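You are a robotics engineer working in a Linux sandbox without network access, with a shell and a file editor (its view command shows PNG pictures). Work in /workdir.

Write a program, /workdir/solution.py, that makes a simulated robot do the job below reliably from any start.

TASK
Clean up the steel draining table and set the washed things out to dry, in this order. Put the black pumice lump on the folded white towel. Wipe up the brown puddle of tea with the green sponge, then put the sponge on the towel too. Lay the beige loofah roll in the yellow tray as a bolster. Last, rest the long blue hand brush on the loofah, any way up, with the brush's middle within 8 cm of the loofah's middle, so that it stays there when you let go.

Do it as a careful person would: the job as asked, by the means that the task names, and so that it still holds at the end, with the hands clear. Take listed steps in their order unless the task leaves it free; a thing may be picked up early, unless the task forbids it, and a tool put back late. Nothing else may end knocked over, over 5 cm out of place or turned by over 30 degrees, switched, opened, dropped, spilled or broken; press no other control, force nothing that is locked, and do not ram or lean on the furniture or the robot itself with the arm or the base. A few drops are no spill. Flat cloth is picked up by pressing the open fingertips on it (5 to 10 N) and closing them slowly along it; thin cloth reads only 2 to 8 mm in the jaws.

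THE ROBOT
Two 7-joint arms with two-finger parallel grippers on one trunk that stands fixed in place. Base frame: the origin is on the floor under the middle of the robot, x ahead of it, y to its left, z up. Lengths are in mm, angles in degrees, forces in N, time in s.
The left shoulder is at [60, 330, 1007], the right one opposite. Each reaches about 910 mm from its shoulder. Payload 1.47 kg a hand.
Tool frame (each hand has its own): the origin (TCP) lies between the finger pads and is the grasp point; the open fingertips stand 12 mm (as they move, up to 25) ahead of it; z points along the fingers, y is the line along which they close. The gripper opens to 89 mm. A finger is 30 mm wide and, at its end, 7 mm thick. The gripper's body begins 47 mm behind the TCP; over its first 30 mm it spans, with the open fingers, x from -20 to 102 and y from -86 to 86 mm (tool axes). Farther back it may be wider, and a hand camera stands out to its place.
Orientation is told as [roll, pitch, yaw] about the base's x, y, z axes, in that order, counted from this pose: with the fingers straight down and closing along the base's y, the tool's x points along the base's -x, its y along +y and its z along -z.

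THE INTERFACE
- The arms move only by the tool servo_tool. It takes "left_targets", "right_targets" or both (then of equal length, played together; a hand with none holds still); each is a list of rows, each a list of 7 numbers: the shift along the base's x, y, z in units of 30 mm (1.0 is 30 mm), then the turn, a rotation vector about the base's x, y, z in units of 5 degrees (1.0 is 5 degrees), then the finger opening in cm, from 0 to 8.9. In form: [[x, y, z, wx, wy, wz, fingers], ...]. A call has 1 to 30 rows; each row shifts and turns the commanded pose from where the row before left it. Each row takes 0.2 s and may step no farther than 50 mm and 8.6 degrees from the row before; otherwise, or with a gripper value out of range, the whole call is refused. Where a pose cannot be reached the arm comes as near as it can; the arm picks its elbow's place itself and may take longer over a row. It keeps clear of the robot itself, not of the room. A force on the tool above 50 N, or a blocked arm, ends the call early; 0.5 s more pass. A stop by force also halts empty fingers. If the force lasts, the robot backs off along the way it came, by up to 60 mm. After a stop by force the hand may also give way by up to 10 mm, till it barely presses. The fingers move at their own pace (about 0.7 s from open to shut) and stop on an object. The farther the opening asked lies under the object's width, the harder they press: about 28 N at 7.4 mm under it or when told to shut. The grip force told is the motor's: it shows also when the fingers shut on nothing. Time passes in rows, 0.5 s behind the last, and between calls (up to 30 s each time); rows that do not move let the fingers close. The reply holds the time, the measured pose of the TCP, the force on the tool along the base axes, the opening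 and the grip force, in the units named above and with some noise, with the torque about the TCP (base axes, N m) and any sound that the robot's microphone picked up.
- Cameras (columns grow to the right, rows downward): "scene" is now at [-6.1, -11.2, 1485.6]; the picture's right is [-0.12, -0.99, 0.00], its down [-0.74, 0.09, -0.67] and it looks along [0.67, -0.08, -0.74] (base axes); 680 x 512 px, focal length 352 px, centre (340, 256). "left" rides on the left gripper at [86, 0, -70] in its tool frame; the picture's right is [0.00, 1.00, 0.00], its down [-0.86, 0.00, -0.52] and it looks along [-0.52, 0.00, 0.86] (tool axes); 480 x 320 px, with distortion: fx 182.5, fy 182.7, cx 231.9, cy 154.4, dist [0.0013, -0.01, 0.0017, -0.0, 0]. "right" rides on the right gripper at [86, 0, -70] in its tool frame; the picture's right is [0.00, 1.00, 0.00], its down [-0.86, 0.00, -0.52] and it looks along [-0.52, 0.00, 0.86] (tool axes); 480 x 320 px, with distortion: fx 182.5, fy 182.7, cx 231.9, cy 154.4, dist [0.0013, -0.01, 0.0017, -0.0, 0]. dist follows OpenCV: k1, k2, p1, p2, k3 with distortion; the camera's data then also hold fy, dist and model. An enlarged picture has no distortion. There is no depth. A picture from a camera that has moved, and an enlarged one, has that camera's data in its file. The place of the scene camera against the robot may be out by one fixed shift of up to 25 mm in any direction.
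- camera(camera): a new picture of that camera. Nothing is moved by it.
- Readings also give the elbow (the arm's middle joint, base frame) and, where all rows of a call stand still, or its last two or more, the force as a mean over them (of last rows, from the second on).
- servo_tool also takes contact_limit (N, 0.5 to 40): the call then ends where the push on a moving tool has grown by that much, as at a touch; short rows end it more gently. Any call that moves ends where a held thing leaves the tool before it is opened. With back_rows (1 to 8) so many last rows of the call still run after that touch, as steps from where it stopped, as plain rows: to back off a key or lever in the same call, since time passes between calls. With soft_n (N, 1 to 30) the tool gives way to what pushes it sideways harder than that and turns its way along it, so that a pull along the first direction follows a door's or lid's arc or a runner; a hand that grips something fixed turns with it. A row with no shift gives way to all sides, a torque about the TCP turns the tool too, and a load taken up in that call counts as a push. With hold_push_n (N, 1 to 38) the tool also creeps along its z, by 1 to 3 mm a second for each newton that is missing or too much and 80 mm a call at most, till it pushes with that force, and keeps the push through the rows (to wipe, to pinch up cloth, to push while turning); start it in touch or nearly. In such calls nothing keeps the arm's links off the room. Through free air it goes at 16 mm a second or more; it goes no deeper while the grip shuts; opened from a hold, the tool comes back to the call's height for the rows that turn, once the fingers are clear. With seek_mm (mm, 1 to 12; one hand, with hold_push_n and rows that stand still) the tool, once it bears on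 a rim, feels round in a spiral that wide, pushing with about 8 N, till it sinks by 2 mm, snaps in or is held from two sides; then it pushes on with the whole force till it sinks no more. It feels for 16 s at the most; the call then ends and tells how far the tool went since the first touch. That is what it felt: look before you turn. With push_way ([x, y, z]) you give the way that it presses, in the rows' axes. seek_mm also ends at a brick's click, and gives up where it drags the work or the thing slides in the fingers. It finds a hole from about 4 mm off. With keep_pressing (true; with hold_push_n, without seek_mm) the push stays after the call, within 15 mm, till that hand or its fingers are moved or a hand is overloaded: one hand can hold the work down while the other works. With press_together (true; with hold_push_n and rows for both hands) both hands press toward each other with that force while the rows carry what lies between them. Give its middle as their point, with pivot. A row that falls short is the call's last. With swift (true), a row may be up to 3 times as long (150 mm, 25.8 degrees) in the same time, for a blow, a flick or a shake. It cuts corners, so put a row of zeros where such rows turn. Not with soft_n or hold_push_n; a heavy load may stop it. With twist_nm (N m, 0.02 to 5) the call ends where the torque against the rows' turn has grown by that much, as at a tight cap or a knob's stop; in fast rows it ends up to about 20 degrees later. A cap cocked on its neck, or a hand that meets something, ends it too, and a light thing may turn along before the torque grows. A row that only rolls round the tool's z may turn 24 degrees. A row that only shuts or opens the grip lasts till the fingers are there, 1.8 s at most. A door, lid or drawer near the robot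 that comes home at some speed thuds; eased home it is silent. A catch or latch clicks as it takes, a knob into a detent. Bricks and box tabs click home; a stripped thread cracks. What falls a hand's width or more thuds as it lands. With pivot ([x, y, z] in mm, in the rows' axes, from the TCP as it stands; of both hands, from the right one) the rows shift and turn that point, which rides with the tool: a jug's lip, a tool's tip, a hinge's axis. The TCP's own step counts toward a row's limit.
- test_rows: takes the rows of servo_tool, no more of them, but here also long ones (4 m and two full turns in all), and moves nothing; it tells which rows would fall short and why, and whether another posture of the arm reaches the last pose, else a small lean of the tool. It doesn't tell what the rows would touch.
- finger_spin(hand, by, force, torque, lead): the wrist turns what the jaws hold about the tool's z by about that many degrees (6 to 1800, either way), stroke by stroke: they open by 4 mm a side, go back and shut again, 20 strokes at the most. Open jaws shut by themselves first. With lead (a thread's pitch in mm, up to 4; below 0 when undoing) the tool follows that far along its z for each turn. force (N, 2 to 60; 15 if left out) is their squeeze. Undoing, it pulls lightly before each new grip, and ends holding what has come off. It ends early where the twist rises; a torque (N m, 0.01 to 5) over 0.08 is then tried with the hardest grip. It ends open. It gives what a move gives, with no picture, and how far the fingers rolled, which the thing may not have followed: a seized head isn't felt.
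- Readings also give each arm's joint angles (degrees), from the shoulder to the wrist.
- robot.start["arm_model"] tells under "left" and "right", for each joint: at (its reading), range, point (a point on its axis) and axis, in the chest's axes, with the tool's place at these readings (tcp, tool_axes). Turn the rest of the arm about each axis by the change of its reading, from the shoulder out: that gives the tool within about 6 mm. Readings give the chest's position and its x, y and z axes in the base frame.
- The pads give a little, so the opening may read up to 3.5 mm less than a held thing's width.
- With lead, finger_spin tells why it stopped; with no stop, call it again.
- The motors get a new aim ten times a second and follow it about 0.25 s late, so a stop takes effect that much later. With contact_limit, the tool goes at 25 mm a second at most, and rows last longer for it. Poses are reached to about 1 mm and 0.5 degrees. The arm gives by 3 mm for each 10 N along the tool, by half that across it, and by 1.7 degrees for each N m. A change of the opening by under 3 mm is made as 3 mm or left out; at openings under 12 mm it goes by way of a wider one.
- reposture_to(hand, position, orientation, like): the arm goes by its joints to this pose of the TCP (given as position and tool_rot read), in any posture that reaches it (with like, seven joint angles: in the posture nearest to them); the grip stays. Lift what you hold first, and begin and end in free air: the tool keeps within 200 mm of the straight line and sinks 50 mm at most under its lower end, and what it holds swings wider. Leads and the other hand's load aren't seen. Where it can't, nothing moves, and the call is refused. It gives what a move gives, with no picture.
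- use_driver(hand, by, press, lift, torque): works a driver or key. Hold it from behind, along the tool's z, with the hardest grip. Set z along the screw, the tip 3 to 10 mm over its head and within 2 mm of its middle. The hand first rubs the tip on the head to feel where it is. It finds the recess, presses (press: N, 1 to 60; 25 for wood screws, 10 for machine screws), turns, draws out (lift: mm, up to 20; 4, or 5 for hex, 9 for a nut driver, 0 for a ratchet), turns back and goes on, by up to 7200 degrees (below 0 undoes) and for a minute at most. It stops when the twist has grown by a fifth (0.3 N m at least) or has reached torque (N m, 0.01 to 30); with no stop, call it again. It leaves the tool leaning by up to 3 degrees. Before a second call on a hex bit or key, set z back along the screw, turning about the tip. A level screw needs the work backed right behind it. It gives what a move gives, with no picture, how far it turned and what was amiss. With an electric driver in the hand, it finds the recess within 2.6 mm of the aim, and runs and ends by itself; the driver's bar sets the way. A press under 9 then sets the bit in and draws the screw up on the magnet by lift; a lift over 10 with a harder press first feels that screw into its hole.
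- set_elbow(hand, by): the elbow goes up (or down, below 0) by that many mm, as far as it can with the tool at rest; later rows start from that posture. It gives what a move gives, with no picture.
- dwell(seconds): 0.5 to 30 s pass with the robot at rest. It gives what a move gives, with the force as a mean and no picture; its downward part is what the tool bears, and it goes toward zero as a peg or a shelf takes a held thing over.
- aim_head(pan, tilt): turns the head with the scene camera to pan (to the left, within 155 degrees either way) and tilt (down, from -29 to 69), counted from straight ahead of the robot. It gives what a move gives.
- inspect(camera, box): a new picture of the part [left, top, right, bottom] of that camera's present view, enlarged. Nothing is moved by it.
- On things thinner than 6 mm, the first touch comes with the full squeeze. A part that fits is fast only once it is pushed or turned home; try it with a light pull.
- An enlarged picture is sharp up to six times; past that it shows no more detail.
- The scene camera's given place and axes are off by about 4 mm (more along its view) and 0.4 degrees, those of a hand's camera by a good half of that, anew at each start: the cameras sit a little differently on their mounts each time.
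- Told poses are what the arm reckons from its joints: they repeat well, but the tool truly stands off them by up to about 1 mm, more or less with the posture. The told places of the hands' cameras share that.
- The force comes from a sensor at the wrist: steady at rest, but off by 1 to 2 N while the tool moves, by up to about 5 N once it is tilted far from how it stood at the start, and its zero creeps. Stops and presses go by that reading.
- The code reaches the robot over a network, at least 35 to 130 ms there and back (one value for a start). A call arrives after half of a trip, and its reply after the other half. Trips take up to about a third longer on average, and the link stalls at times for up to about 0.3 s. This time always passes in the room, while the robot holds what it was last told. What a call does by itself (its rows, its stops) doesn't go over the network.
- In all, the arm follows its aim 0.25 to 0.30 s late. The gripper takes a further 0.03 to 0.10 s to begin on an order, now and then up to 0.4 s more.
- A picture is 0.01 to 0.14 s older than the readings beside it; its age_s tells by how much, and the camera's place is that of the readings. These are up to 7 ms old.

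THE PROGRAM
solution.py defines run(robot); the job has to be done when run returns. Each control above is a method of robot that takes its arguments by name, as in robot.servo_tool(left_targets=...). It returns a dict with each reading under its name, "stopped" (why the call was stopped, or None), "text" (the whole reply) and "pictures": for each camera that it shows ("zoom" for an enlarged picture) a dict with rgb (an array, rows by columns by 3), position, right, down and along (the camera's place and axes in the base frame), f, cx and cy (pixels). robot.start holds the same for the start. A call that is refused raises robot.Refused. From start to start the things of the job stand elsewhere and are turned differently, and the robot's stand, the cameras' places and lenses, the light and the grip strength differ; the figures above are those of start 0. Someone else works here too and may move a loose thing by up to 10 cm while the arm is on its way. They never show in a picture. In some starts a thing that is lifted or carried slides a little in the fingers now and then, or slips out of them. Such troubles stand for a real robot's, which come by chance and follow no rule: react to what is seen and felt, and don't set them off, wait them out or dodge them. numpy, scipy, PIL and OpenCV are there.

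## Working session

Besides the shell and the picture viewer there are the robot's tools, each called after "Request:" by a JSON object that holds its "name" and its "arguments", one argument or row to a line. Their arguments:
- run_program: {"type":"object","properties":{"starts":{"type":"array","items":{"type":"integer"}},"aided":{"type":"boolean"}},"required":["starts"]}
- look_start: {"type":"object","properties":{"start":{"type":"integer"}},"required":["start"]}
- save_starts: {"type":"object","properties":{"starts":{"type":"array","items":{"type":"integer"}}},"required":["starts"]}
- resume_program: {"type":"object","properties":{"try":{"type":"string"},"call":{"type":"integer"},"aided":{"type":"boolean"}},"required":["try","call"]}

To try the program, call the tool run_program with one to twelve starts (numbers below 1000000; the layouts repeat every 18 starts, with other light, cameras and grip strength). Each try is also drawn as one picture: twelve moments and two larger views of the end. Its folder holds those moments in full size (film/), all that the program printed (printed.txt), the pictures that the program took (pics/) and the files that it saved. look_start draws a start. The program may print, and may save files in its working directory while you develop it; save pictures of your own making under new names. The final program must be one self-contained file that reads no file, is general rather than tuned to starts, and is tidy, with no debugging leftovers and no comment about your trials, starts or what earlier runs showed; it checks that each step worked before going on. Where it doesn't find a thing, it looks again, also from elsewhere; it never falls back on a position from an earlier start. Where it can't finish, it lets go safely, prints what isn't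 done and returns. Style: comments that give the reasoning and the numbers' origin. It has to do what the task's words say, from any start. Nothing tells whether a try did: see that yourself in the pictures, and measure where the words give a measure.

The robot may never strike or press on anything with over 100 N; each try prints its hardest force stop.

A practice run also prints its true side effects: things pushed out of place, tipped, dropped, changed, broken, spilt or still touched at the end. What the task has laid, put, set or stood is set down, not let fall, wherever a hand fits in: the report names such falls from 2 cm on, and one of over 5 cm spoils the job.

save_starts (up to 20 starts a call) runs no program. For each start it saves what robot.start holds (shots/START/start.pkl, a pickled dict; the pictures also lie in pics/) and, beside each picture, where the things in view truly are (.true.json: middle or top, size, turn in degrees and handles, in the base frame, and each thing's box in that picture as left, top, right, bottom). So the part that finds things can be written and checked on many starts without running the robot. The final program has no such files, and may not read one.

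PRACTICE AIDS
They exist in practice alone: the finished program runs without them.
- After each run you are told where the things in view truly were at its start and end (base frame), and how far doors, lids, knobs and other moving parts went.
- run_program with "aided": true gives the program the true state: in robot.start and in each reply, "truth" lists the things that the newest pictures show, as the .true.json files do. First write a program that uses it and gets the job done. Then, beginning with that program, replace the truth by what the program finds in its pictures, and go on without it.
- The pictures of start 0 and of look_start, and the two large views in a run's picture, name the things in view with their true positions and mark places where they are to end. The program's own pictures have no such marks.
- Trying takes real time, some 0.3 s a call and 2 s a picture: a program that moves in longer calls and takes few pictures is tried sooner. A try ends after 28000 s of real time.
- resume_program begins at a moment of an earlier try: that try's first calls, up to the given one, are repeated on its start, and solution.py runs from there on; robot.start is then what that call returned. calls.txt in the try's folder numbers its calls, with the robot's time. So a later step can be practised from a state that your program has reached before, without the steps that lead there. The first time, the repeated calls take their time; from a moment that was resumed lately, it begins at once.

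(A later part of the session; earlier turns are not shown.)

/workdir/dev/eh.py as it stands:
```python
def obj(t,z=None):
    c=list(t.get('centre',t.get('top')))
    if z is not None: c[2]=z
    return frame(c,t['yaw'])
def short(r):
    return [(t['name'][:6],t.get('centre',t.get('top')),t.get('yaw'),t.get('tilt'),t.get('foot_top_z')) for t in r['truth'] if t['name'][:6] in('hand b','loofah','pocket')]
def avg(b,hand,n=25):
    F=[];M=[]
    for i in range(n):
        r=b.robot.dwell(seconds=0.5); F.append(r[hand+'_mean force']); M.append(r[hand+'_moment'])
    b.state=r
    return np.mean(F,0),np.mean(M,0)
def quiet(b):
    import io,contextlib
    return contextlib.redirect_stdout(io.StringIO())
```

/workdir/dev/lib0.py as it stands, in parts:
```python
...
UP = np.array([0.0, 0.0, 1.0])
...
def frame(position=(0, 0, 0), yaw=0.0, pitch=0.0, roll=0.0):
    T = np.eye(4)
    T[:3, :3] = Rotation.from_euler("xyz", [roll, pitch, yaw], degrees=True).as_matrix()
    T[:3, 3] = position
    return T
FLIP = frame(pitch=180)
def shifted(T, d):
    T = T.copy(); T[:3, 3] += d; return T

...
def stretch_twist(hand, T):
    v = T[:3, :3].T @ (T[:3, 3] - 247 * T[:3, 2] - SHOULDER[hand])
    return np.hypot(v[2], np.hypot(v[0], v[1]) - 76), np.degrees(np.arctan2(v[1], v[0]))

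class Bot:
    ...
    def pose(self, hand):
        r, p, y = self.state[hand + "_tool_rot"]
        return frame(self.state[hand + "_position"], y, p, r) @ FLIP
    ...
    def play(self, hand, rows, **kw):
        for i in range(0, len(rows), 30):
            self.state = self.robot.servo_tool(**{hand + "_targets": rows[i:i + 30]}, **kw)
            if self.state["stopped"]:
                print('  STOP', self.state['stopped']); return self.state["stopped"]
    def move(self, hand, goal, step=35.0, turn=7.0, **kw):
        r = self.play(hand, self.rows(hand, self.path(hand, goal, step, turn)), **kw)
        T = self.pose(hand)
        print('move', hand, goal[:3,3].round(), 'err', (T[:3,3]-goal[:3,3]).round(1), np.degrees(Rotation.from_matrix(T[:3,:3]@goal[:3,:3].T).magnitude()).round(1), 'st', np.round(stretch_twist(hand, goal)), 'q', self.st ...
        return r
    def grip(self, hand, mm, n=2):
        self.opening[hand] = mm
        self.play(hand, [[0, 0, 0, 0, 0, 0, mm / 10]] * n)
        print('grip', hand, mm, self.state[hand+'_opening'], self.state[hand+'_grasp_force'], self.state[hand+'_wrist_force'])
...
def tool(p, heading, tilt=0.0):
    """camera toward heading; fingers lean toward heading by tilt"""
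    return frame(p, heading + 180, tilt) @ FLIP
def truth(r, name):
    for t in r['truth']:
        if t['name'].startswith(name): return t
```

Request:
{"name": "resume_program", "arguments": {
  "try": "018_start13",
  "call": 38,
  "aided": true
}}

```text
start 13: the program ran to its end; ended at 214 s after 52 calls; force stops 0; side effects: none; picture: runs/021_start13/film.png
truly, at the start (base frame, mm): pumice lump middle [444.0, 289.0, 874.0], turned -61.0 degrees; folded hand towel middle [570.0, -250.0, 887.0], turned 180.0 degrees; sponge middle [500.0, -70.0, 876.0]; loofah middle [664.0, 321.0, 891.0], turned 77.0 degrees; pocket finds tray inside top [660.0, 80.0, 864.0], turned -90.0 degrees; hand brush middle [781.0, -70.0, 899.0], turned 180.0 degrees; dosing cup middle [516.0, 300.0, 888.0], turned 180.0 degrees; pocket finds tray middle [660.0, 80.0, 880.0], turned -90.0 degrees
truly, at the end (base frame, mm): pumice lump middle [444.0, 289.0, 874.0], turned -61.0 degrees; folded hand towel middle [570.0, -250.0, 887.0], turned 180.0 degrees; sponge middle [500.0, -70.0, 876.0]; loofah middle [626.0, 87.0, 895.0], turned 90.0 degrees; pocket finds tray inside top [660.0, 80.0, 864.0], turned -90.0 degrees; hand brush middle [524.0, 94.0, 905.0], turned 179.0 degrees; pocket finds tray middle [660.0, 80.0, 880.0], turned -90.0 degrees; laundry soap middle [846.0, 40.0, 878.0], turned -90.0 degrees; sensor soap dispenser power button middle [802.0, 280.0, 955.0], slid to -0.0 (shut 0.0, open 3.0); dosing cup middle [516.0, 300.0, 888.0], turned 180.0 degrees; sensor soap dispenser middle [811.0, 280.0, 938.0], turned -90.0 degrees; sensor soap dispenser pump rod middle [836.0, 280.0, 1026.0], slid to -0.0 (shut 0.0, open 13.0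)
truly, parts that move: sensor soap dispenser pump rod slides from 0 (shut) to 13 (open) mm: -0 at the start, -0 to -0 on the way, -0 at the end; sensor soap dispenser power button slides from 0 (shut) to 3 (open) mm: -0 at the start, -0 to -0 on the way, -0 at the end
0 15 2 0 dz -0.4 [ 0.2 -0.   0.4] [-0.    0.01  0.01] [ 0.1 -0.   0.1] [0.   0.   0.01] [([696.0, 86.0, 895.0], 91.0, 18), ([694.0, 88.0, 966.0], 180.0, 14)]
    40 [([694.0, 86.0, 895.0], 91.0, 15), ([690.0, 89.0, 965.0], -180.0, 14)]
    0 [([694.0, 86.0, 895.0], 91.0, 15), ([690.0, 90.0, 965.0], -179.0, 14)]
    30 [([694.0, 86.0, 895.0], 91.0, 15), ([690.0, 90.0, 965.0], -179.0, 14)]
3 15 5 0 dz 4.8 [-0.4 -0.2  0.8] [0.01 0.05 0.  ] [-0.2 -0.1  0.7] [0.01 0.06 0.  ] [([696.0, 86.0, 895.0], 90.0, 18), ([691.0, 86.0, 970.0], -180.0, 16)]
    40 [([695.0, 85.0, 895.0], 91.0, 16), ([683.0, 89.0, 964.0], -178.0, 14)]
    0 [([695.0, 86.0, 895.0], 91.0, 17), ([684.0, 93.0, 963.0], -176.0, 14)]
    30 [([695.0, 86.0, 895.0], 91.0, 17), ([684.0, 93.0, 963.0], -176.0, 14)]
3 15 5 0.5 dz 2.9 [-0.1 -0.1  0.3] [0.01 0.02 0.01] [ 0.1 -0.1  0.1] [0.01 0.02 0.01] [([696.0, 86.0, 895.0], 91.0, 18), ([691.0, 87.0, 968.0], -180.0, 15)]
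    40 [([694.0, 85.0, 895.0], 91.0, 15), ([687.0, 89.0, 964.0], -179.0, 14)]
    0 [([625.0, 87.0, 895.0], 90.0, 117), ([528.0, 96.0, 906.0], 176.0, 3)]
    30 [([626.0, 87.0, 895.0], 90.0, 115), ([524.0, 94.0, 905.0], 179.0, 5)]
```

```bash
cd /workdir && cat > dev/e12.py <<'EOF'
def run(robot):
    b=Bot(robot); b.opening['right']=20
    def inhand():
        t=truth(robot.camera(camera='right'),'hand b')
        hz=t['handles'][0][2]-t['centre'][2]
        pitch=np.degrees(np.arcsin(hz/87.4))-15.9
        return np.linalg.inv(frame(t['centre'],t['yaw'],np.sign(pitch)*t['tilt'])@frame((0,0,-39)))@b.pose('right')
    f=lambda r:[[*x[1][:3],*x[2:4]] for x in short(r) if x[0]!='pocket']
    for dth,xc in CASES:
        G=inhand()
        r=robot.camera(camera='right'); L=truth(r,'loofah')
        with quiet(b):
            Q=frame(L['centre'],180,13.8+dth)@frame((0,0,30.5))@frame((-xc,0,0))@G
            b.move('right',shifted(Q,(0,0,30))); b.move('right',shifted(Q,(0,0,12)))
            F0,M0=avg(b,'right',2)
            b.move('right',shifted(Q,(0,0,-6)),step=1,contact_limit=2)
            for k in range(8):
                b.play('right',[[0,0,-1.5/30,0,0,0,2]])
                F1,M1=avg(b,'right',1)
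                if F1[2]-F0[2]>6: break
            b.play('right',[[0,0,(F1[2]-F0[2]-2.5)/3.3/30,0,0,0,2]])
            F2,M2=avg(b,'right',1)
        print(dth,xc,k,'dz',(b.pose('right')-Q)[2,3].round(1),(F1-F0).round(1),(M1-M0).round(2),(F2-F0).round(1),(M2-M0).round(2),f(robot.camera(camera='right')))
        with quiet(b): b.grip('right',40,1)
        print('    40',f(b.state))
        with quiet(b): b.grip('right',70,1)
        s0=short(robot.dwell(seconds=20)); print('    70',f(b.state),[[*x[1][:3],*x[2:4]] for x in s0 if x[0]!='pocket'])
        t=[x for x in s0 if x[0]=='hand b'][0]
        if t[1][2]<950: return
        with quiet(b):
            b.move('right',frame(t[1],t[2],t[3])@frame((0,0,-39))@frame((40,0,58),0,20)@FLIP)
            b.grip('right',20); b.move('right',shifted(b.pose('right'),(0,0,30)))
CASES=((2,0),(2,-4),(2,4),(2,0),(2,-7),(2,0),(2,8),(2,0))
EOF
cat dev/lib0.py dev/eh.py dev/e12.py > solution.py
```

```text
(no output)
```

Request:
{"name": "resume_program", "arguments": {
  "try": "018_start13",
  "call": 38,
  "aided": true
}}

```text
start 13: the program ran to its end; ended at 327 s after 133 calls; force stops 0; side effects: none; picture: runs/022_start13/film.png
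truly, at the start (base frame, mm): pumice lump middle [444.0, 289.0, 874.0], turned -61.0 degrees; folded hand towel middle [570.0, -250.0, 887.0], turned 180.0 degrees; sponge middle [500.0, -70.0, 876.0]; loofah middle [664.0, 321.0, 891.0], turned 77.0 degrees; pocket finds tray inside top [660.0, 80.0, 864.0], turned -90.0 degrees; hand brush middle [781.0, -70.0, 899.0], turned 180.0 degrees; dosing cup middle [516.0, 300.0, 888.0], turned 180.0 degrees; pocket finds tray middle [660.0, 80.0, 880.0], turned -90.0 degrees
truly, at the end (base frame, mm): pumice lump middle [444.0, 289.0, 874.0], turned -61.0 degrees; folded hand towel middle [570.0, -250.0, 887.0], turned 180.0 degrees; sponge middle [500.0, -70.0, 876.0]; loofah middle [691.0, 90.0, 895.0], turned 92.0 degrees; pocket finds tray inside top [661.0, 80.0, 864.0], turned -90.0 degrees; hand brush middle [571.0, 102.0, 904.0], turned -174.0 degrees; pocket finds tray middle [661.0, 80.0, 880.0], turned -90.0 degrees; laundry soap middle [846.0, 40.0, 878.0], turned -90.0 degrees; sensor soap dispenser power button middle [802.0, 280.0, 955.0], slid to -0.0 (shut 0.0, open 3.0); dosing cup middle [516.0, 300.0, 888.0], turned 180.0 degrees; sensor soap dispenser middle [811.0, 280.0, 938.0], turned -90.0 degrees; sensor soap dispenser pump rod middle [836.0, 280.0, 1026.0], slid to -0.0 (shut 0.0, open 13.0)
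truly, parts that move: sensor soap dispenser pump rod slides from 0 (shut) to 13 (open) mm: -0 at the start, -0 to -0 on the way, -0 at the end; sensor soap dispenser power button slides from 0 (shut) to 3 (open) mm: -0 at the start, -0 to -0 on the way, -0 at the end
2 0 3 dz -0.2 [-0.9 -0.3  6.3] [-0.01  0.16  0.04] [-1.8 -0.1  5.5] [0.01 0.14 0.04] [[696.0, 86.0, 895.0, 91.0, 18], [678.0, 88.0, 961.0, -180.0, 14]]
    40 [[696.0, 86.0, 895.0, 91.0, 18], [677.0, 88.0, 961.0, -179.0, 14]]
    70 [[696.0, 86.0, 895.0, 91.0, 18], [677.0, 88.0, 961.0, -179.0, 14]] [[696.0, 86.0, 895.0, 91.0, 18], [677.0, 88.0, 961.0, -179.0, 14]]
2 -4 2 dz 1.7 [-1.2 -0.6  6.8] [-0.02  0.32  0.02] [-1.  -0.3  5.2] [-0.    0.28  0.02] [[696.0, 86.0, 895.0, 91.0, 18], [673.0, 88.0, 962.0, -180.0, 15]]
    40 [[696.0, 86.0, 895.0, 91.0, 18], [671.0, 90.0, 960.0, -179.0, 14]]
    70 [[696.0, 86.0, 895.0, 91.0, 18], [671.0, 90.0, 960.0, -179.0, 14]] [[696.0, 86.0, 895.0, 91.0, 18], [671.0, 90.0, 960.0, -179.0, 14]]
2 4 3 dz 0.1 [-0.8 -0.2  6.7] [-0.02  0.32  0.01] [-0.9 -0.1  5.9] [-0.02  0.31  0.02] [[696.0, 87.0, 895.0, 91.0, 18], [680.0, 87.0, 962.0, 180.0, 14]]
    40 [[696.0, 87.0, 895.0, 91.0, 18], [679.0, 89.0, 962.0, -179.0, 14]]
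    70 [[696.0, 87.0, 895.0, 91.0, 18], [679.0, 89.0, 962.0, -179.0, 14]] [[696.0, 87.0, 895.0, 91.0, 18], [679.0, 89.0, 962.0, -179.0, 14]]
2 0 2 dz 3.1 [-0.7 -0.5  6.6] [-0.02  0.32  0.02] [-0.3  0.1  4.8] [0.   0.26 0.01] [[697.0, 87.0, 895.0, 91.0, 18], [676.0, 87.0, 961.0, -180.0, 14]]
    40 [[697.0, 87.0, 895.0, 91.0, 18], [675.0, 88.0, 961.0, -179.0, 14]]
    70 [[697.0, 87.0, 895.0, 91.0, 18], [675.0, 88.0, 961.0, -179.0, 14]] [[697.0, 87.0, 895.0, 91.0, 18], [675.0, 88.0, 961.0, -179.0, 14]]
2 -7 2 dz 2.5 [-0.9 -0.4  6.8] [-0.01  0.32  0.02] [-0.9 -0.1  5.2] [-0.    0.28  0.01] [[697.0, 87.0, 895.0, 91.0, 18], [669.0, 88.0, 961.0, 180.0, 15]]
    40 [[696.0, 87.0, 895.0, 91.0, 17], [665.0, 91.0, 958.0, -178.0, 14]]
    70 [[696.0, 87.0, 895.0, 91.0, 17], [665.0, 91.0, 958.0, -178.0, 14]] [[696.0, 87.0, 895.0, 91.0, 17], [665.0, 91.0, 958.0, -178.0, 14]]
2 0 2 dz 1.8 [-0.8 -0.3  6.5] [-0.03  0.34  0.02] [-1.  -0.   4.9] [-0.02  0.28  0.01] [[697.0, 87.0, 895.0, 91.0, 18], [677.0, 88.0, 963.0, -180.0, 15]]
    40 [[664.0, 86.0, 895.0, 91.0, 43], [590.0, 89.0, 942.0, 178.0, 17]]
    70 [[691.0, 90.0, 895.0, 92.0, 1], [571.0, 102.0, 904.0, -174.0, 5]] [[691.0, 90.0, 895.0, 92.0, 1], [571.0, 102.0, 904.0, -174.0, 5]]
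```

```bash
cd /workdir && cat > dev/e14.py <<'EOF'
def run(robot):
    b=Bot(robot); b.opening['right']=20
    f=lambda r:[[*x[1][:3],*x[2:5]] for x in short(r) if x[0]!='pocket']
    t=truth(robot.camera(camera='right'),'hand b')
    G=np.linalg.inv(frame(t['centre'],t['yaw'],t['tilt'])@frame((0,0,-39)))@b.pose('right')
    Q=frame((740,-70,860),180,0,40)@frame((0,18,0))@G
    b.move('right',shifted(Q,(0,0,40))); b.move('right',shifted(Q,(0,0,-8)),step=2,contact_limit=2)
    print(f(robot.camera(camera='right')))
    b.grip('right',89); print(f(b.state))
    b.move('right',b.pose('right')@frame((0,0,-70)),step=10); print(f(b.state))
    b.move('right',tool((680,-70,1010),0,20))
    print(truth(robot.camera(camera='right'),'hand b'))
    robot.inspect(camera='scene',box=[280,150,400,240])
EOF
cat dev/lib0.py dev/eh.py dev/e14.py > solution.py
```

```text
(no output)
```

Request:
{"name": "resume_program", "arguments": {
  "try": "018_start13",
  "call": 38,
  "aided": true
}}

```text
start 13: the program ran to its end; ended at 78 s after 9 calls; force stops 0; side effects: none; picture: runs/023_start13/film.png
truly, at the start (base frame, mm): pumice lump middle [444.0, 289.0, 874.0], turned -61.0 degrees; folded hand towel middle [570.0, -250.0, 887.0], turned 180.0 degrees; sponge middle [500.0, -70.0, 876.0]; loofah middle [664.0, 321.0, 891.0], turned 77.0 degrees; pocket finds tray inside top [660.0, 80.0, 864.0], turned -90.0 degrees; hand brush middle [781.0, -70.0, 899.0], turned 180.0 degrees; dosing cup middle [516.0, 300.0, 888.0], turned 180.0 degrees; pocket finds tray middle [660.0, 80.0, 880.0], turned -90.0 degrees
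truly, at the end (base frame, mm): pumice lump middle [444.0, 289.0, 874.0], turned -61.0 degrees; folded hand towel middle [570.0, -250.0, 887.0], turned 180.0 degrees; sponge middle [500.0, -70.0, 876.0]; loofah middle [691.0, 111.0, 895.0], turned 91.0 degrees; pocket finds tray inside top [656.0, 101.0, 864.0], turned -89.0 degrees; hand brush middle [732.0, -131.0, 890.0], turned 178.0 degrees; pocket finds tray middle [656.0, 101.0, 880.0], turned -89.0 degrees; laundry soap middle [846.0, 40.0, 878.0], turned -90.0 degrees; dosing cup middle [516.0, 300.0, 888.0], turned 180.0 degrees; sensor soap dispenser pump rod middle [836.0, 280.0, 1026.0], slid to -0.0 (shut 0.0, open 13.0); sensor soap dispenser middle [811.0, 280.0, 938.0], turned -90.0 degrees
truly, parts that move: sensor soap dispenser pump rod slides from 0 (shut) to 13 (open) mm: -0 at the start, -0 to -0 on the way, -0 at the end
move right [713. -44. 958.] err [10.9 -9.8 17.9] 12.6 st [666. -21.] q [34.0, 65.4, -4.0, 20.9, -28.8, 91.6, 26.5] F [-0.9, 1.3, -2.6] open 36.0 27.5
  STOP stopped in row 30 (right hand): the force on the tool changed by as much as was asked; the commanded pose now lies on the row's line, as far along as the tool got
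move right [713. -44. 910.] err [-0.6 -4.2 18.3] 4.2 st [658. -23.] q [44.0, 71.4, -39.8, 24.5, -2.1, 89.7, 23.4] F [-0.4, 1.6, -2.2] open 36.0 28.5
[[696.0, 86.0, 895.0, 91.0, 18, [852.0, 938.0]], [740.0, -63.0, 911.0, 180.0, 36, [868.0, 953.0]]]
grip right 89 88.8 0.1 [-0.1, 0.5, 3.8]
[[692.0, 106.0, 895.0, 91.0, 18, [852.0, 938.0]], [732.0, -131.0, 890.0, 178.0, 177, [843.0, 938.0]]]
move right [691. -10. 985.] err [ 17.7 -35.5 -51.4] 0.3 st [668. -23.] q [42.9, 72.7, -39.3, 20.4, -2.4, 92.1, 23.4] F [-0.4, 1.5, 0.0] open 88.8 0.1
[[691.0, 111.0, 895.0, 91.0, 18, [856.0, 934.0]], [732.0, -131.0, 890.0, 178.0, 177, [843.0, 938.0]]]
move right [ 680.  -70. 1010.] err [-0.8  0.5 -0.2] 0.3 st [564. -24.] q [51.0, 28.9, -34.1, 82.6, 10.1, 54.3, 18.2] F [-1.2, 0.0, 0.4] open 88.8 0.1
{'name': 'hand brush', 'centre': [732.0, -131.0, 890.0], 'size': [284.0, 36.0, 78.0], 'yaw': 178.0, 'tilt': 177, 'foot_top_z': [843.0, 938.0], 'handles': [[818.0, -134.0, 871.0]]}
```

```bash
cd /workdir && cat > dev/e12.py <<'EOF'
def run(robot):
    b=Bot(robot); b.opening['right']=20
    rng=np.random.default_rng(SEED)
    def inhand():
        t=truth(robot.camera(camera='right'),'hand b')
        hz=t['handles'][0][2]-t['centre'][2]
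        pitch=np.degrees(np.arcsin(hz/87.4))-15.9
        return np.linalg.inv(frame(t['centre'],t['yaw'],np.sign(pitch)*t['tilt'])@frame((0,0,-39)))@b.pose('right')
    f=lambda r:[[*map(int,x[1][:3]),int(x[2]),x[3]] for x in short(r) if x[0]!='pocket']
    for it in range(16):
        dth,xc,lat,yw=rng.uniform([-3,-5,-8,-3],[3,6,8,3]).round()
        G=inhand()
        r=robot.camera(camera='right'); L=truth(r,'loofah')
        u=np.array([-1.,0,0]); v=np.cross(UP,u)
        PL=np.array(L['centre'])+u*7+UP*29.6; PR=np.array(L['centre'])+u*105.5+UP*5.5
        with quiet(b):
            Q=frame(np.array(L['centre'])+v*lat,180+yw,13.8+dth)@frame((0,0,30.5))@frame((-xc,0,0))@G
            b.move('right',shifted(Q,(0,0,12)))
            F0,M0=avg(b,'right',2)
            b.move('right',shifted(Q,(0,0,-8)),step=1.5,contact_limit=2)
            log=[]
            for k in range(14):
                F1,M1=avg(b,'right',1); dF=F1-F0; dM=(M1-M0)*1000; p=b.pose('right')[:3,3]
                aL,aR,h=(PL-p)@u,(PR-p)@u,(PL+PR)[2]/2-p[2]
                N=np.linalg.solve([[1,1],[-aL,-aR]],[dF[2],dM@v-h*(dF@u)]); log.append(N.round(1).tolist())
                e=N-[1.3,1.6]
                if np.all(abs(e)<0.65): break
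                d=np.clip(e*0.8,-1.2,1.2)
                w=-(d[1]-d[0])/(aR-aL); dz=d[0]+w*aL
                # turn about the level of the supports, so that nothing is dragged
                dp=UP*dz+u*(-w*h)+u*np.clip(0.3*(dF@u),-.4,.4)
                b.play('right',[[*map(float,dp/30),*map(float,np.degrees(w)*v/5),2]])
        print(it,dth,xc,lat,yw,'n',k,log[-3:],dF.round(1),f(robot.camera(camera='right')),end=' ')
        with quiet(b): b.grip('right',40,1)
        with quiet(b): b.grip('right',70,1)
        s0=short(robot.dwell(seconds=8)); print('->',[[*map(int,x[1][:3]),int(x[2]),x[3]] for x in s0 if x[0]!='pocket'])
        t=[x for x in s0 if x[0]=='hand b'][0]
        if t[1][2]<950: return
        with quiet(b):
            b.move('right',frame(t[1],t[2],t[3])@frame((0,0,-39))@frame((45,0,58),0,20)@FLIP)
            b.grip('right',20); b.move('right',shifted(b.pose('right'),(0,0,20)))
SEED=1
EOF
cat dev/lib0.py dev/eh.py dev/e12.py > solution.py
```

```text
(no output)
```

Request:
{"name": "resume_program", "arguments": {
  "try": "018_start13",
  "call": 38,
  "aided": true
}}

```text
start 13: the program ran to its end; ended at 207 s after 117 calls; force stops 0; side effects: none; picture: runs/024_start13/film.png
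truly, at the start (base frame, mm): pumice lump middle [444.0, 289.0, 874.0], turned -61.0 degrees; folded hand towel middle [570.0, -250.0, 887.0], turned 180.0 degrees; sponge middle [500.0, -70.0, 876.0]; loofah middle [664.0, 321.0, 891.0], turned 77.0 degrees; pocket finds tray inside top [660.0, 80.0, 864.0], turned -90.0 degrees; hand brush middle [781.0, -70.0, 899.0], turned 180.0 degrees; dosing cup middle [516.0, 300.0, 888.0], turned 180.0 degrees; pocket finds tray middle [660.0, 80.0, 880.0], turned -90.0 degrees
truly, at the end (base frame, mm): pumice lump middle [444.0, 289.0, 874.0], turned -61.0 degrees; folded hand towel middle [570.0, -250.0, 887.0], turned 180.0 degrees; sponge middle [500.0, -70.0, 876.0]; loofah middle [629.0, 86.0, 894.0], turned 90.0 degrees; hand brush middle [575.0, 80.0, 936.0], turned 175.0 degrees; pocket finds tray middle [661.0, 80.0, 880.0], turned -90.0 degrees; laundry soap middle [846.0, 40.0, 878.0], turned -90.0 degrees; dosing cup middle [516.0, 300.0, 888.0], turned 180.0 degrees; sensor soap dispenser middle [811.0, 280.0, 938.0], turned -90.0 degrees; sensor soap dispenser pump rod middle [836.0, 280.0, 1026.0], slid to -0.0 (shut 0.0, open 13.0)
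truly, parts that move: sensor soap dispenser pump rod slides from 0 (shut) to 13 (open) mm: -0 at the start, -0 to -0 on the way, -0 at the end; sensor soap dispenser power button slides from 0 (shut) to 3 (open) mm: -0 at the start, -0 to -0 on the way, -0 at the end
0 0.0 5.0 -6.0 3.0 n 12 [[0.0, 3.1], [3.6, -0.6], [0.8, 2.2]] [0.  0.1 3. ] [[695, 86, 895, 91, 18], [682, 93, 963, -177, 14]] -> [[695, 86, 895, 91, 18], [682, 95, 963, -176, 14]]
1 -1.0 -0.0 5.0 -1.0 n 13 [[-0.0, 2.1], [2.1, -0.3], [-0.2, 4.8]] [-0.  -0.4  4.6] [[696, 86, 895, 91, 18], [677, 82, 962, 179, 14]] -> [[694, 86, 895, 91, 15], [673, 79, 961, 179, 14]]
2 0.0 -5.0 4.0 0.0 n 13 [[-0.5, 4.6], [3.6, -0.2], [-0.5, 3.0]] [0.3 0.  2.5] [[697, 86, 895, 91, 18], [672, 82, 960, -180, 14]] -> [[629, 86, 894, 90, 108], [575, 80, 936, 175, 16]]
```

```bash
cd /workdir && tail -2 runs/023_start13/calls.txt; cat > dev/e15.py <<'EOF'
def run(robot):
    b=Bot(robot); b.opening['right']=70
    f=lambda r:[[*map(int,x[1][:3]),int(x[2]),x[3]] for x in short(r) if x[0]!='pocket']
    t=truth(robot.camera(camera='right'),'hand b'); print(t)
    G=frame((48,0,36),0,30)@FLIP      # in a frame on the brush's back
    B=frame((*t['centre'][:2],863),t['yaw'],3)
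    with quiet(b):
        b.move('right',shifted(B@G,(0,0,60))); b.move('right',B@G)
    b.grip('right',20)
    with quiet(b): b.move('right',shifted(B@G,(0,0,100)))
    for e in CASES:
        r=robot.camera(camera='right'); L=truth(r,'loofah'); t=truth(r,'hand b')
        with quiet(b):
            Q=frame(L['centre'],L['yaw']+180)@frame((-44,e,30.5))@G
            b.move('right',shifted(Q,(0,0,25)))
            t=truth(robot.camera(camera='right'),'hand b')
            Q=shifted(Q,(L['centre'][0]+e-t['centre'][0],0,0))
            b.move('right',shifted(Q,(0,0,8)))
            b.move('right',shifted(Q,(0,0,-8)),step=1.5,contact_limit=2)
        print(e,f(robot.camera(camera='right')),end=' ')
        with quiet(b): b.grip('right',75,1)
        s0=short(robot.dwell(seconds=5)); print('->',f(b.state),[[*map(int,x[1][:3]),int(x[2]),x[3]] for x in s0 if x[0]!='pocket'])
        t=[x for x in s0 if x[0]=='hand b'][0]
        if t[1][2]<940: return
        with quiet(b):
            b.grip('right',20); b.move('right',shifted(b.pose('right'),(0,0,20)))
CASES=(0,2,-2,4,-4,6,-6,8)
EOF
cat dev/lib0.py dev/eh.py dev/e15.py > solution.py
```

```text
46 77.7 s camera
47 77.9 s inspect
```

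View /workdir/runs/023_start13/film.png

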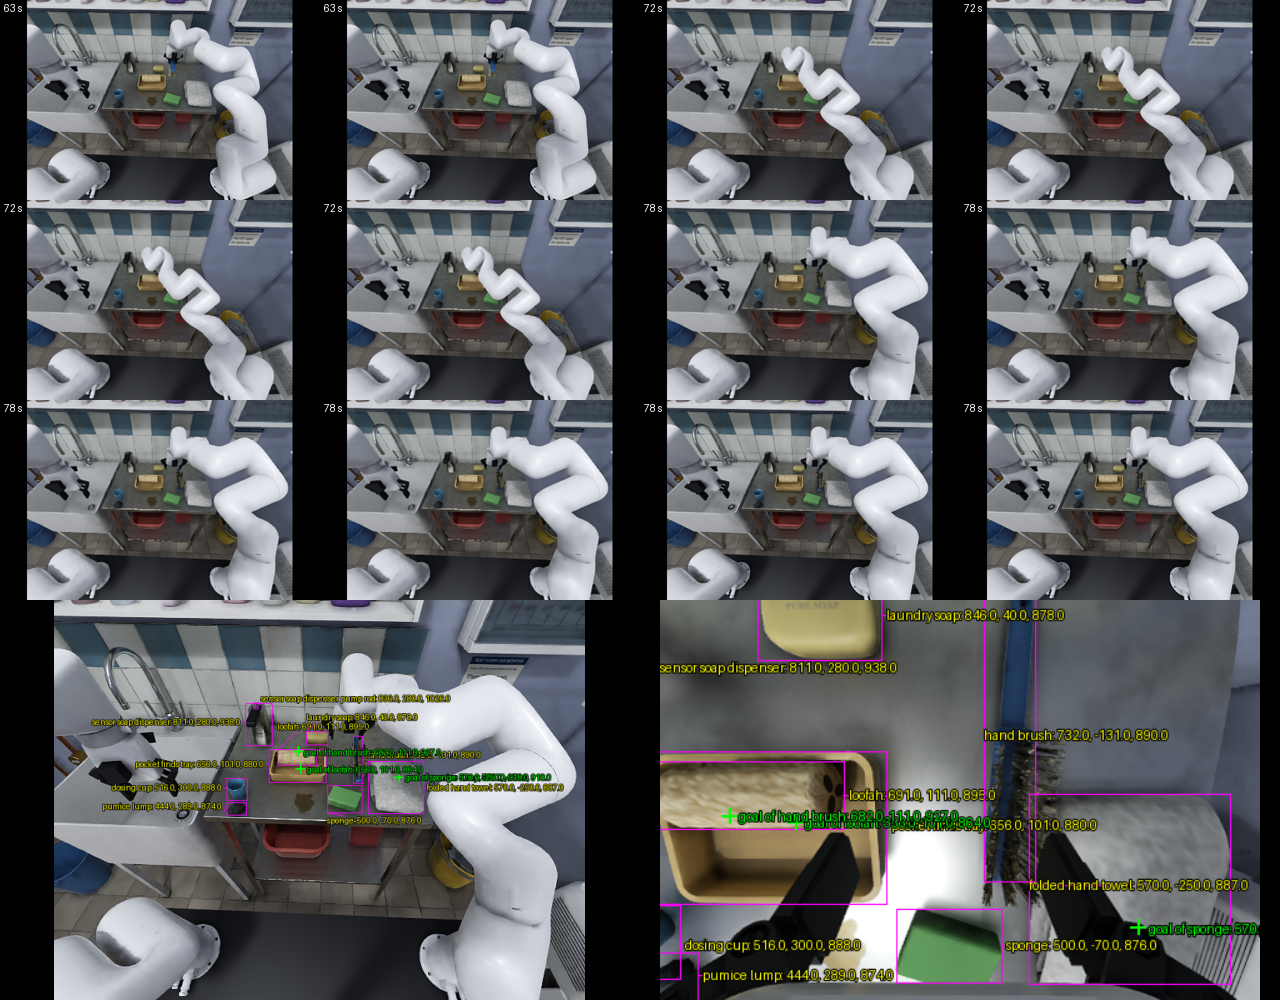

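```bash
cd /workdir && sed -i "s/b.opening\['right'\]=70/b.opening['right']=48/" dev/e15.py && cat dev/lib0.py dev/eh.py dev/e15.py > solution.py
```

```text
(no output)
```

Request:
{"name": "resume_program", "arguments": {
  "try": "023_start13",
  "call": 46,
  "aided": true
}}

```text
start 13: the program ran to its end; ended at 102 s after 13 calls; force stops 0; side effects: none; picture: runs/025_start13/film.png
truly, at the start (base frame, mm): pumice lump middle [444.0, 289.0, 874.0], turned -61.0 degrees; folded hand towel middle [570.0, -250.0, 887.0], turned 180.0 degrees; sponge middle [500.0, -70.0, 876.0]; loofah middle [664.0, 321.0, 891.0], turned 77.0 degrees; pocket finds tray inside top [660.0, 80.0, 864.0], turned -90.0 degrees; hand brush middle [781.0, -70.0, 899.0], turned 180.0 degrees; dosing cup middle [516.0, 300.0, 888.0], turned 180.0 degrees; pocket finds tray middle [660.0, 80.0, 880.0], turned -90.0 degrees
truly, at the end (base frame, mm): pumice lump middle [444.0, 289.0, 874.0], turned -61.0 degrees; folded hand towel middle [572.0, -248.0, 887.0], turned -175.0 degrees; sponge middle [500.0, -70.0, 876.0]; loofah middle [691.0, 111.0, 895.0], turned 91.0 degrees; pocket finds tray inside top [656.0, 101.0, 864.0], turned -89.0 degrees; hand brush middle [725.0, -116.0, 890.0], turned -177.0 degrees; pocket finds tray middle [656.0, 101.0, 880.0], turned -89.0 degrees; laundry soap middle [846.0, 40.0, 878.0], turned -90.0 degrees; dosing cup middle [516.0, 300.0, 888.0], turned 180.0 degrees; sensor soap dispenser middle [811.0, 280.0, 938.0], turned -90.0 degrees; sensor soap dispenser pump rod middle [836.0, 280.0, 1026.0], slid to -0.0 (shut 0.0, open 13.0)
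truly, parts that move: sensor soap dispenser pump rod slides from 0 (shut) to 13 (open) mm: -0 at the start, -0 to -0 on the way, -0 at the end
{'name': 'hand brush', 'centre': [732.0, -131.0, 890.0], 'size': [284.0, 36.0, 78.0], 'yaw': 178.0, 'tilt': 177, 'foot_top_z': [843.0, 938.0], 'handles': [[818.0, -134.0, 871.0]]}
grip right 20 23.2 17.8 [0.7, 0.2, 16.5]
0 [[691, 111, 895, 91, 18], [725, -116, 890, -177, 177]] -> [[691, 111, 895, 91, 18], [725, -116, 890, -177, 177]] [[691, 111, 895, 91, 18], [725, -116, 890, -177, 177]]
```

```bash
cd /workdir && ls runs/025_start13/film runs/023_start13/pics; tail -14 runs/025_start13/calls.txt
```

```text
runs/023_start13/pics:
052_right.json
052_right.png
053_right.json
053_right.png
057_right.json
057_right.png
062_right.json
062_right.png
063_zoom.json
063_zoom.png

runs/025_start13/film:
00_63s.png
01_72s.png
02_72s.png
03_78s.png
04_78s.png
05_83s.png
06_83s.png
07_91s.png
08_91s.png
09_101s.png
10_101s.png
11_102s.png
46 77.7 s camera
47 77.9 s camera
48 79.8 s servo_tool
49 81.4 s servo_tool
50 82.7 s servo_tool
51 84.6 s servo_tool
52 84.7 s camera
53 86.2 s servo_tool
54 86.3 s camera
55 91.0 s servo_tool
56 94.4 s servo_tool
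57 94.5 s camera
58 95.8 s servo_tool
59 101.5 s dwell
```

View /workdir/runs/025_start13/film.png

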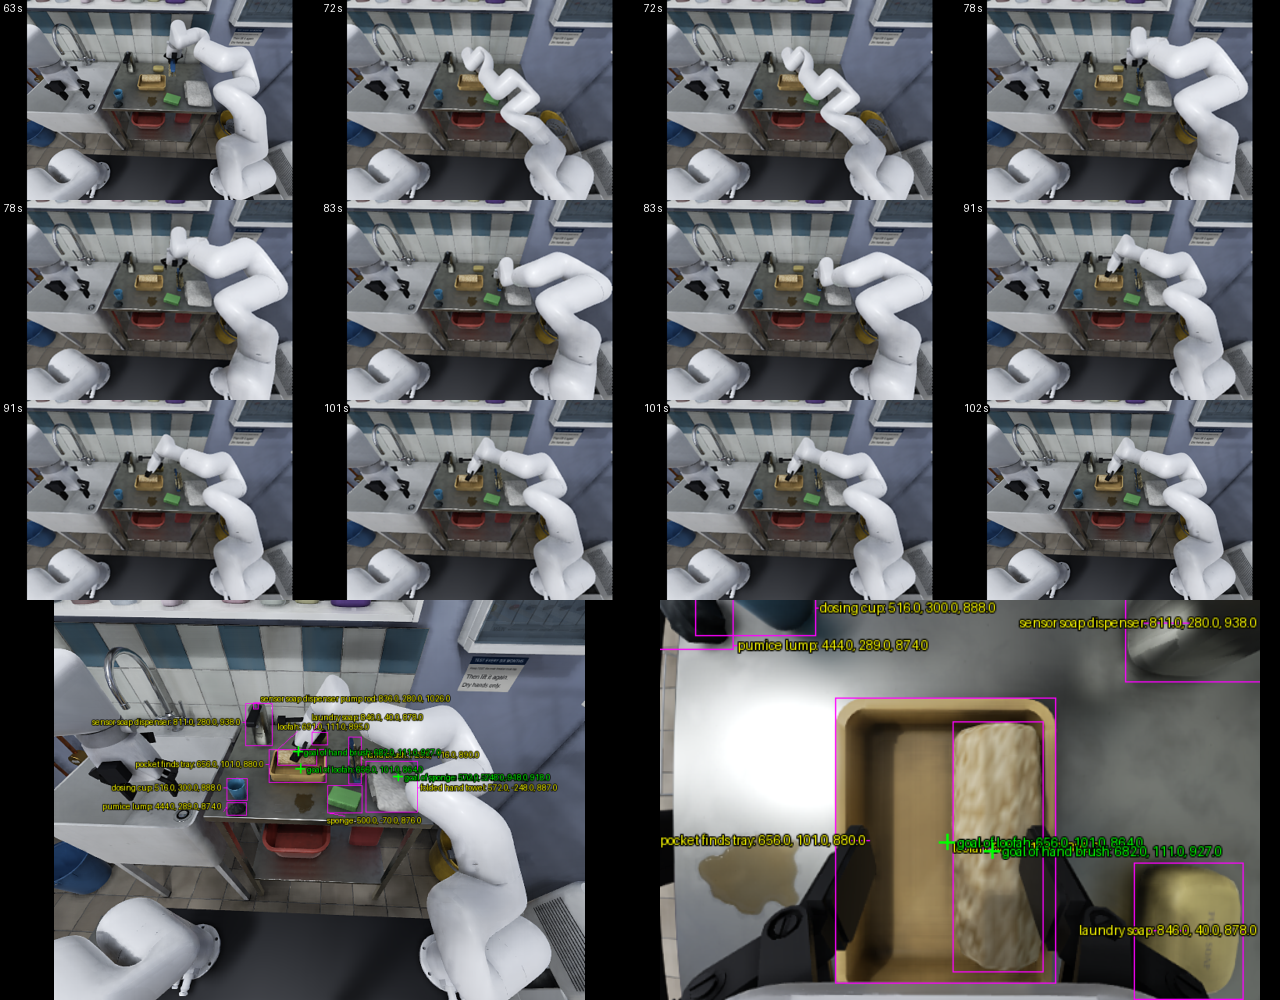

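```bash
cd /workdir && python3 - <<'EOF'
s=open('dev/e15.py').read()
s=s.replace("b.opening['right']=48","b.opening['right']=62\n    b.move('right',shifted(b.pose('right'),(0,0,70)))")
s=s.replace("frame((48,0,36),0,30)","frame((44,0,40),0,22)").replace("b.move('right',shifted(B@G,(0,0,60))); b.move('right',B@G)","b.move('right',shifted(B@G,(0,0,90)))\n    b.move('right',B@G)")
s=s.replace("    for e in CASES:","    if truth(robot.camera(camera='right'),'hand b')['centre'][2]<950: return\n    for e in CASES:")
open('dev/e15.py','w').write(s)
EOF
cat dev/lib0.py dev/eh.py dev/e15.py > solution.py
```

```text
(no output)
```

Request:
{"name": "resume_program", "arguments": {
  "try": "025_start13",
  "call": 59,
  "aided": true
}}

```text
start 13: the program ran to its end; ended at 124 s after 15 calls; force stops 0; side effects: hand brush/tuft1 is still touched; hand brush/tuft2 is still touched; picture: runs/026_start13/film.png
truly, at the start (base frame, mm): pumice lump middle [444.0, 289.0, 874.0], turned -61.0 degrees; folded hand towel middle [570.0, -250.0, 887.0], turned 180.0 degrees; sponge middle [500.0, -70.0, 876.0]; loofah middle [664.0, 321.0, 891.0], turned 77.0 degrees; pocket finds tray inside top [660.0, 80.0, 864.0], turned -90.0 degrees; hand brush middle [781.0, -70.0, 899.0], turned 180.0 degrees; dosing cup middle [516.0, 300.0, 888.0], turned 180.0 degrees; pocket finds tray middle [660.0, 80.0, 880.0], turned -90.0 degrees
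truly, at the end (base frame, mm): pumice lump middle [444.0, 289.0, 874.0], turned -61.0 degrees; folded hand towel middle [572.0, -248.0, 887.0], turned -175.0 degrees; sponge middle [500.0, -70.0, 876.0]; loofah middle [693.0, 111.0, 895.0], turned 89.0 degrees; pocket finds tray inside top [657.0, 101.0, 864.0], turned -89.0 degrees; hand brush middle [649.0, 144.0, 937.0], turned -82.0 degrees; pocket finds tray middle [657.0, 101.0, 880.0], turned -89.0 degrees; laundry soap middle [846.0, 40.0, 878.0], turned -90.0 degrees; sensor soap dispenser middle [811.0, 280.0, 938.0], turned -90.0 degrees; sensor soap dispenser pump rod middle [836.0, 280.0, 1026.0], slid to -0.0 (shut 0.0, open 13.0); dosing cup middle [516.0, 300.0, 888.0], turned 180.0 degrees
truly, parts that move: sensor soap dispenser pump rod slides from 0 (shut) to 13 (open) mm: -0 at the start, -0 to -0 on the way, -0 at the end
move right [ 690.   95. 1047.] err [ -1.3  -0.9 -52.8] 0.1 st [667.  55.] q [26.0, 64.3, 3.0, 20.7, 22.4, 80.9, -60.8] F [-1.0, -1.0, 0.8] open 62.4 0.0
{'name': 'hand brush', 'centre': [695.0, 132.0, 954.0], 'size': [284.0, 36.0, 78.0], 'yaw': -94.0, 'tilt': 174, 'foot_top_z': [900.0, 1007.0], 'handles': [[701.0, 218.0, 938.0]]}
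  STOP stopped in row 6 (right hand): the arm was blocked (hand on something outside); the commanded pose is now the measured one
move right [692.  86. 901.] err [ 2.9 -0.3 47.5] 3.2 st [632.  58.] q [30.0, 55.1, -4.7, 43.4, 24.1, 68.0, -65.2] F [-1.2, -0.2, 2.9] open 62.4 0.1
grip right 20 36.8 27.7 [-2.0, -1.7, 3.4]
0 [[691, 111, 895, 91, 18], [681, 147, 964, -90, 175]] -> [[692, 111, 895, 89, 18], [649, 144, 937, -82, 164]] [[693, 111, 895, 89, 18], [649, 144, 937, -82, 163]]
```

```bash
cd /workdir && cat > dev/e15.py <<'EOF'
def run(robot):
    b=Bot(robot); b.opening['right']=75
    f=lambda r:[[*map(int,x[1][:3]),int(x[2]),x[3]] for x in short(r) if x[0]!='pocket']
    print(f(robot.camera(camera='right')),b.pose('right').round(2))
    for e in CASES:
        b.grip('right',20)
        with quiet(b):
            b.move('right',shifted(b.pose('right'),(0,0,8)))
            r=robot.camera(camera='right'); L=truth(r,'loofah'); t=truth(r,'hand b')
            Q=shifted(b.pose('right'),(L['centre'][0]+e-t['centre'][0],L['centre'][1]+40-t['centre'][1],0))
            b.move('right',Q)
            b.move('right',shifted(Q,(0,0,-14)),step=1.5,contact_limit=2)
        print(e,f(robot.camera(camera='right')),end=' ')
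        with quiet(b): b.grip('right',64,1)
        s0=short(robot.dwell(seconds=3)); print('->',f(b.state),[[*map(int,x[1][:3]),int(x[2]),x[3]] for x in s0 if x[0]!='pocket'])
        t=[x for x in s0 if x[0]=='hand b'][0]
        if t[1][2]<940: return
CASES=(0,-2,2,-4,4,6,-6,8)
EOF
cat dev/lib0.py dev/eh.py dev/e15.py > solution.py
```

```text
(no output)
```

Request:
{"name": "resume_program", "arguments": {
  "try": "025_start13",
  "call": 59,
  "aided": true
}}

```text
start 13: the program ran to its end; ended at 194 s after 65 calls; force stops 0; side effects: none; picture: runs/027_start13/film.png
truly, at the start (base frame, mm): pumice lump middle [444.0, 289.0, 874.0], turned -61.0 degrees; folded hand towel middle [570.0, -250.0, 887.0], turned 180.0 degrees; sponge middle [500.0, -70.0, 876.0]; loofah middle [664.0, 321.0, 891.0], turned 77.0 degrees; pocket finds tray inside top [660.0, 80.0, 864.0], turned -90.0 degrees; hand brush middle [781.0, -70.0, 899.0], turned 180.0 degrees; dosing cup middle [516.0, 300.0, 888.0], turned 180.0 degrees; pocket finds tray middle [660.0, 80.0, 880.0], turned -90.0 degrees
truly, at the end (base frame, mm): pumice lump middle [444.0, 289.0, 874.0], turned -61.0 degrees; folded hand towel middle [572.0, -248.0, 887.0], turned -175.0 degrees; sponge middle [500.0, -70.0, 876.0]; loofah middle [691.0, 111.0, 895.0], turned 92.0 degrees; pocket finds tray inside top [656.0, 101.0, 864.0], turned -89.0 degrees; hand brush middle [696.0, 151.0, 951.0], turned -93.0 degrees; pocket finds tray middle [656.0, 101.0, 880.0], turned -89.0 degrees; laundry soap middle [846.0, 40.0, 878.0], turned -90.0 degrees; sensor soap dispenser pump rod middle [836.0, 280.0, 1026.0], slid to -0.0 (shut 0.0, open 13.0); sensor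 soap dispenser middle [811.0, 280.0, 938.0], turned -90.0 degrees; dosing cup middle [516.0, 300.0, 888.0], turned 180.0 degrees
truly, parts that move: sensor soap dispenser pump rod slides from 0 (shut) to 13 (open) mm: -0 at the start, -0 to -0 on the way, -0 at the end
[[691, 108, 895, 90, 18], [695, 132, 954, -94, 174]] [[ 5.000e-02  1.000e+00  2.000e-02  6.904e+02]
 [ 8.700e-01 -5.000e-02  4.800e-01  9.540e+01]
 [ 4.800e-01 -1.000e-02 -8.800e-01  9.772e+02]
 [ 0.000e+00  0.000e+00  0.000e+00  1.000e+00]]
grip right 20 23.6 18.1 [-1.0, -1.2, 0.3]
0 [[691, 109, 895, 91, 18], [690, 145, 954, -94, 174]] -> [[691, 111, 895, 91, 18], [691, 150, 951, -94, 178]] [[691, 111, 895, 91, 18], [691, 150, 951, -94, 178]]
grip right 20 23.6 18.7 [-1.0, -1.2, 0.3]
-2 [[691, 111, 895, 91, 18], [689, 150, 951, -94, 178]] -> [[691, 111, 895, 91, 18], [690, 150, 951, -94, 178]] [[691, 111, 895, 91, 18], [690, 150, 951, -94, 178]]
grip right 20 23.6 18.1 [-1.3, -1.1, 0.4]
2 [[691, 111, 895, 91, 18], [691, 150, 952, -93, 177]] -> [[691, 111, 895, 91, 18], [692, 150, 951, -94, 178]] [[691, 111, 895, 91, 18], [692, 150, 951, -94, 178]]
grip right 20 23.2 18.7 [-1.4, -1.1, 0.4]
-4 [[691, 111, 895, 91, 18], [688, 152, 951, -93, 177]] -> [[691, 111, 895, 91, 18], [689, 153, 951, -93, 178]] [[691, 111, 895, 91, 18], [689, 153, 951, -93, 178]]
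grip right 20 23.2 18.1 [-1.4, -1.0, 0.3]
4 [[691, 111, 895, 91, 18], [691, 151, 952, -93, 177]] -> [[691, 111, 895, 91, 18], [692, 151, 951, -93, 178]] [[691, 111, 895, 91, 18], [692, 151, 951, -93, 178]]
grip right 20 23.2 18.1 [-1.1, -0.9, 0.1]
6 [[691, 111, 895, 91, 18], [693, 149, 952, -93, 178]] -> [[691, 111, 895, 91, 18], [694, 150, 951, -94, 178]] [[691, 111, 895, 91, 18], [694, 150, 951, -94, 178]]
grip right 20 23.2 19.0 [-1.1, -0.7, 0.3]
-6 [[689, 111, 895, 91, 14], [684, 151, 952, -93, 175]] -> [[682, 110, 895, 91, 2], [666, 150, 950, -93, 164]] [[682, 110, 895, 91, 2], [665, 150, 949, -93, 164]]
grip right 20 23.2 18.2 [-1.2, -1.0, 0.2]
8 [[691, 111, 895, 92, 17], [694, 150, 952, -93, 177]] -> [[691, 111, 895, 92, 18], [696, 151, 951, -93, 178]] [[691, 111, 895, 92, 18], [696, 151, 951, -93, 178]]
```

```bash
cd /workdir && cat > dev/e16.py <<'EOF'
def run(robot):
    b=Bot(robot); b.opening['right']=20
    f=lambda r:[[*map(int,x[1][:3]),int(x[2]),x[3]] for x in short(r) if x[0]!='pocket']
    G=frame((30,0,58),0,20)@FLIP
    H=frame((450,-39,1060),180,0,-90)     # head to the robot, back to the right
    print(H[:3,:3].round(1))
    b.move('right',frame((560,-70,1000),180)@G)
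    b.move('right',H@G)
    print(f(robot.camera(camera='scene')))
    G2=frame((72,0,33),0,0,180)@frame(pitch=20)@FLIP
    b.opening['left']=70
    b.move('left',H@G2@frame((0,0,-90)))
    print(f(robot.camera(camera='left')))
    b.move('left',H@G2,step=10)
    robot.inspect(camera='scene',box=[230,230,430,380])
    b.grip('left',20)
    b.grip('right',70)
    print(f(robot.camera(camera='left')))
    b.move('right',H@G@frame((0,0,-80)),step=15)
    b.move('right',tool((330,-380,1080),-10))
    b.move('left',frame((520,120,1060),180,0,180)@G2)
    print(f(robot.camera(camera='left')))
    L=truth(robot.camera(camera='scene'),'loofah')
    Q=frame(L['centre'],L['yaw'])@frame((-35,0,30.5+62),0,0,180)
    b.move('left',shifted(Q@G2,(0,0,50)))
    print(f(robot.camera(camera='left')))
    b.move('left',shifted(Q@G2,(0,0,12)))
    b.move('left',shifted(Q@G2,(0,0,-8)),step=1.5,contact_limit=2)
    print(f(robot.camera(camera='left')))
    b.grip('left',56)
    print(f(robot.camera(camera='left')))
    b.move('left',b.pose('left')@frame((0,0,-80)),step=10)
    print(f(robot.camera(camera='left')))
EOF
cat dev/lib0.py dev/eh.py dev/e16.py > solution.py; python3 - <<'EOF'
exec(open('/workdir/dev/lib0.py').read())
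G=frame((30,0,58),0,20)@FLIP
H=frame((450,-39,1060),180,0,-90)
G2=frame((72,0,33),0,0,180)@frame(pitch=20)@FLIP
for h,T in (('right',H@G),('left',H@G2),('left',frame((696,87,895),91)@frame((-35,0,92.5),0,0,180)@G2)):
    print(T.round(2),stretch_twist(h,T))
EOF
```

```text
[[ 9.40e-01 -0.00e+00  3.40e-01  4.20e+02]
 [-3.40e-01 -0.00e+00  9.40e-01 -9.70e+01]
 [ 0.00e+00 -1.00e+00 -0.00e+00  1.06e+03]
 [ 0.00e+00  0.00e+00  0.00e+00  1.00e+00]] (np.float64(210.650404216713), np.float64(-11.582420889422721))
[[ 9.40e-01  0.00e+00  3.40e-01  3.78e+02]
 [ 3.40e-01  0.00e+00 -9.40e-01 -7.20e+01]
 [-0.00e+00  1.00e+00  0.00e+00  1.06e+03]
 [ 0.00e+00  0.00e+00  0.00e+00  1.00e+00]] (np.float64(257.2355603153428), np.float64(18.18632754804476))
[[ 2.0000e-02 -1.0000e+00  1.0000e-02  6.9535e+02]
 [-9.4000e-01 -2.0000e-02 -3.4000e-01  1.2399e+02]
 [ 3.4000e-01 -0.0000e+00 -9.4000e-01  9.5450e+02]
 [ 0.0000e+00  0.0000e+00  0.0000e+00  1.0000e+00]] (np.float64(595.4157151792067), np.float64(-73.59099475153958))
```

```bash
cd /workdir && sed -i 's/(450,-39,1060)/(600,45,1070)/; s/frame((560,-70,1000),180)@G/frame((640,-30,1010),180)@G/; s/frame((520,120,1060),180,0,180)/frame((600,120,1080),180,0,180)/; s/box=\[230,230,430,380\]/box=[200,110,400,260]/' dev/e16.py && cat dev/lib0.py dev/eh.py dev/e16.py > solution.py
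```

```text
(no output)
```

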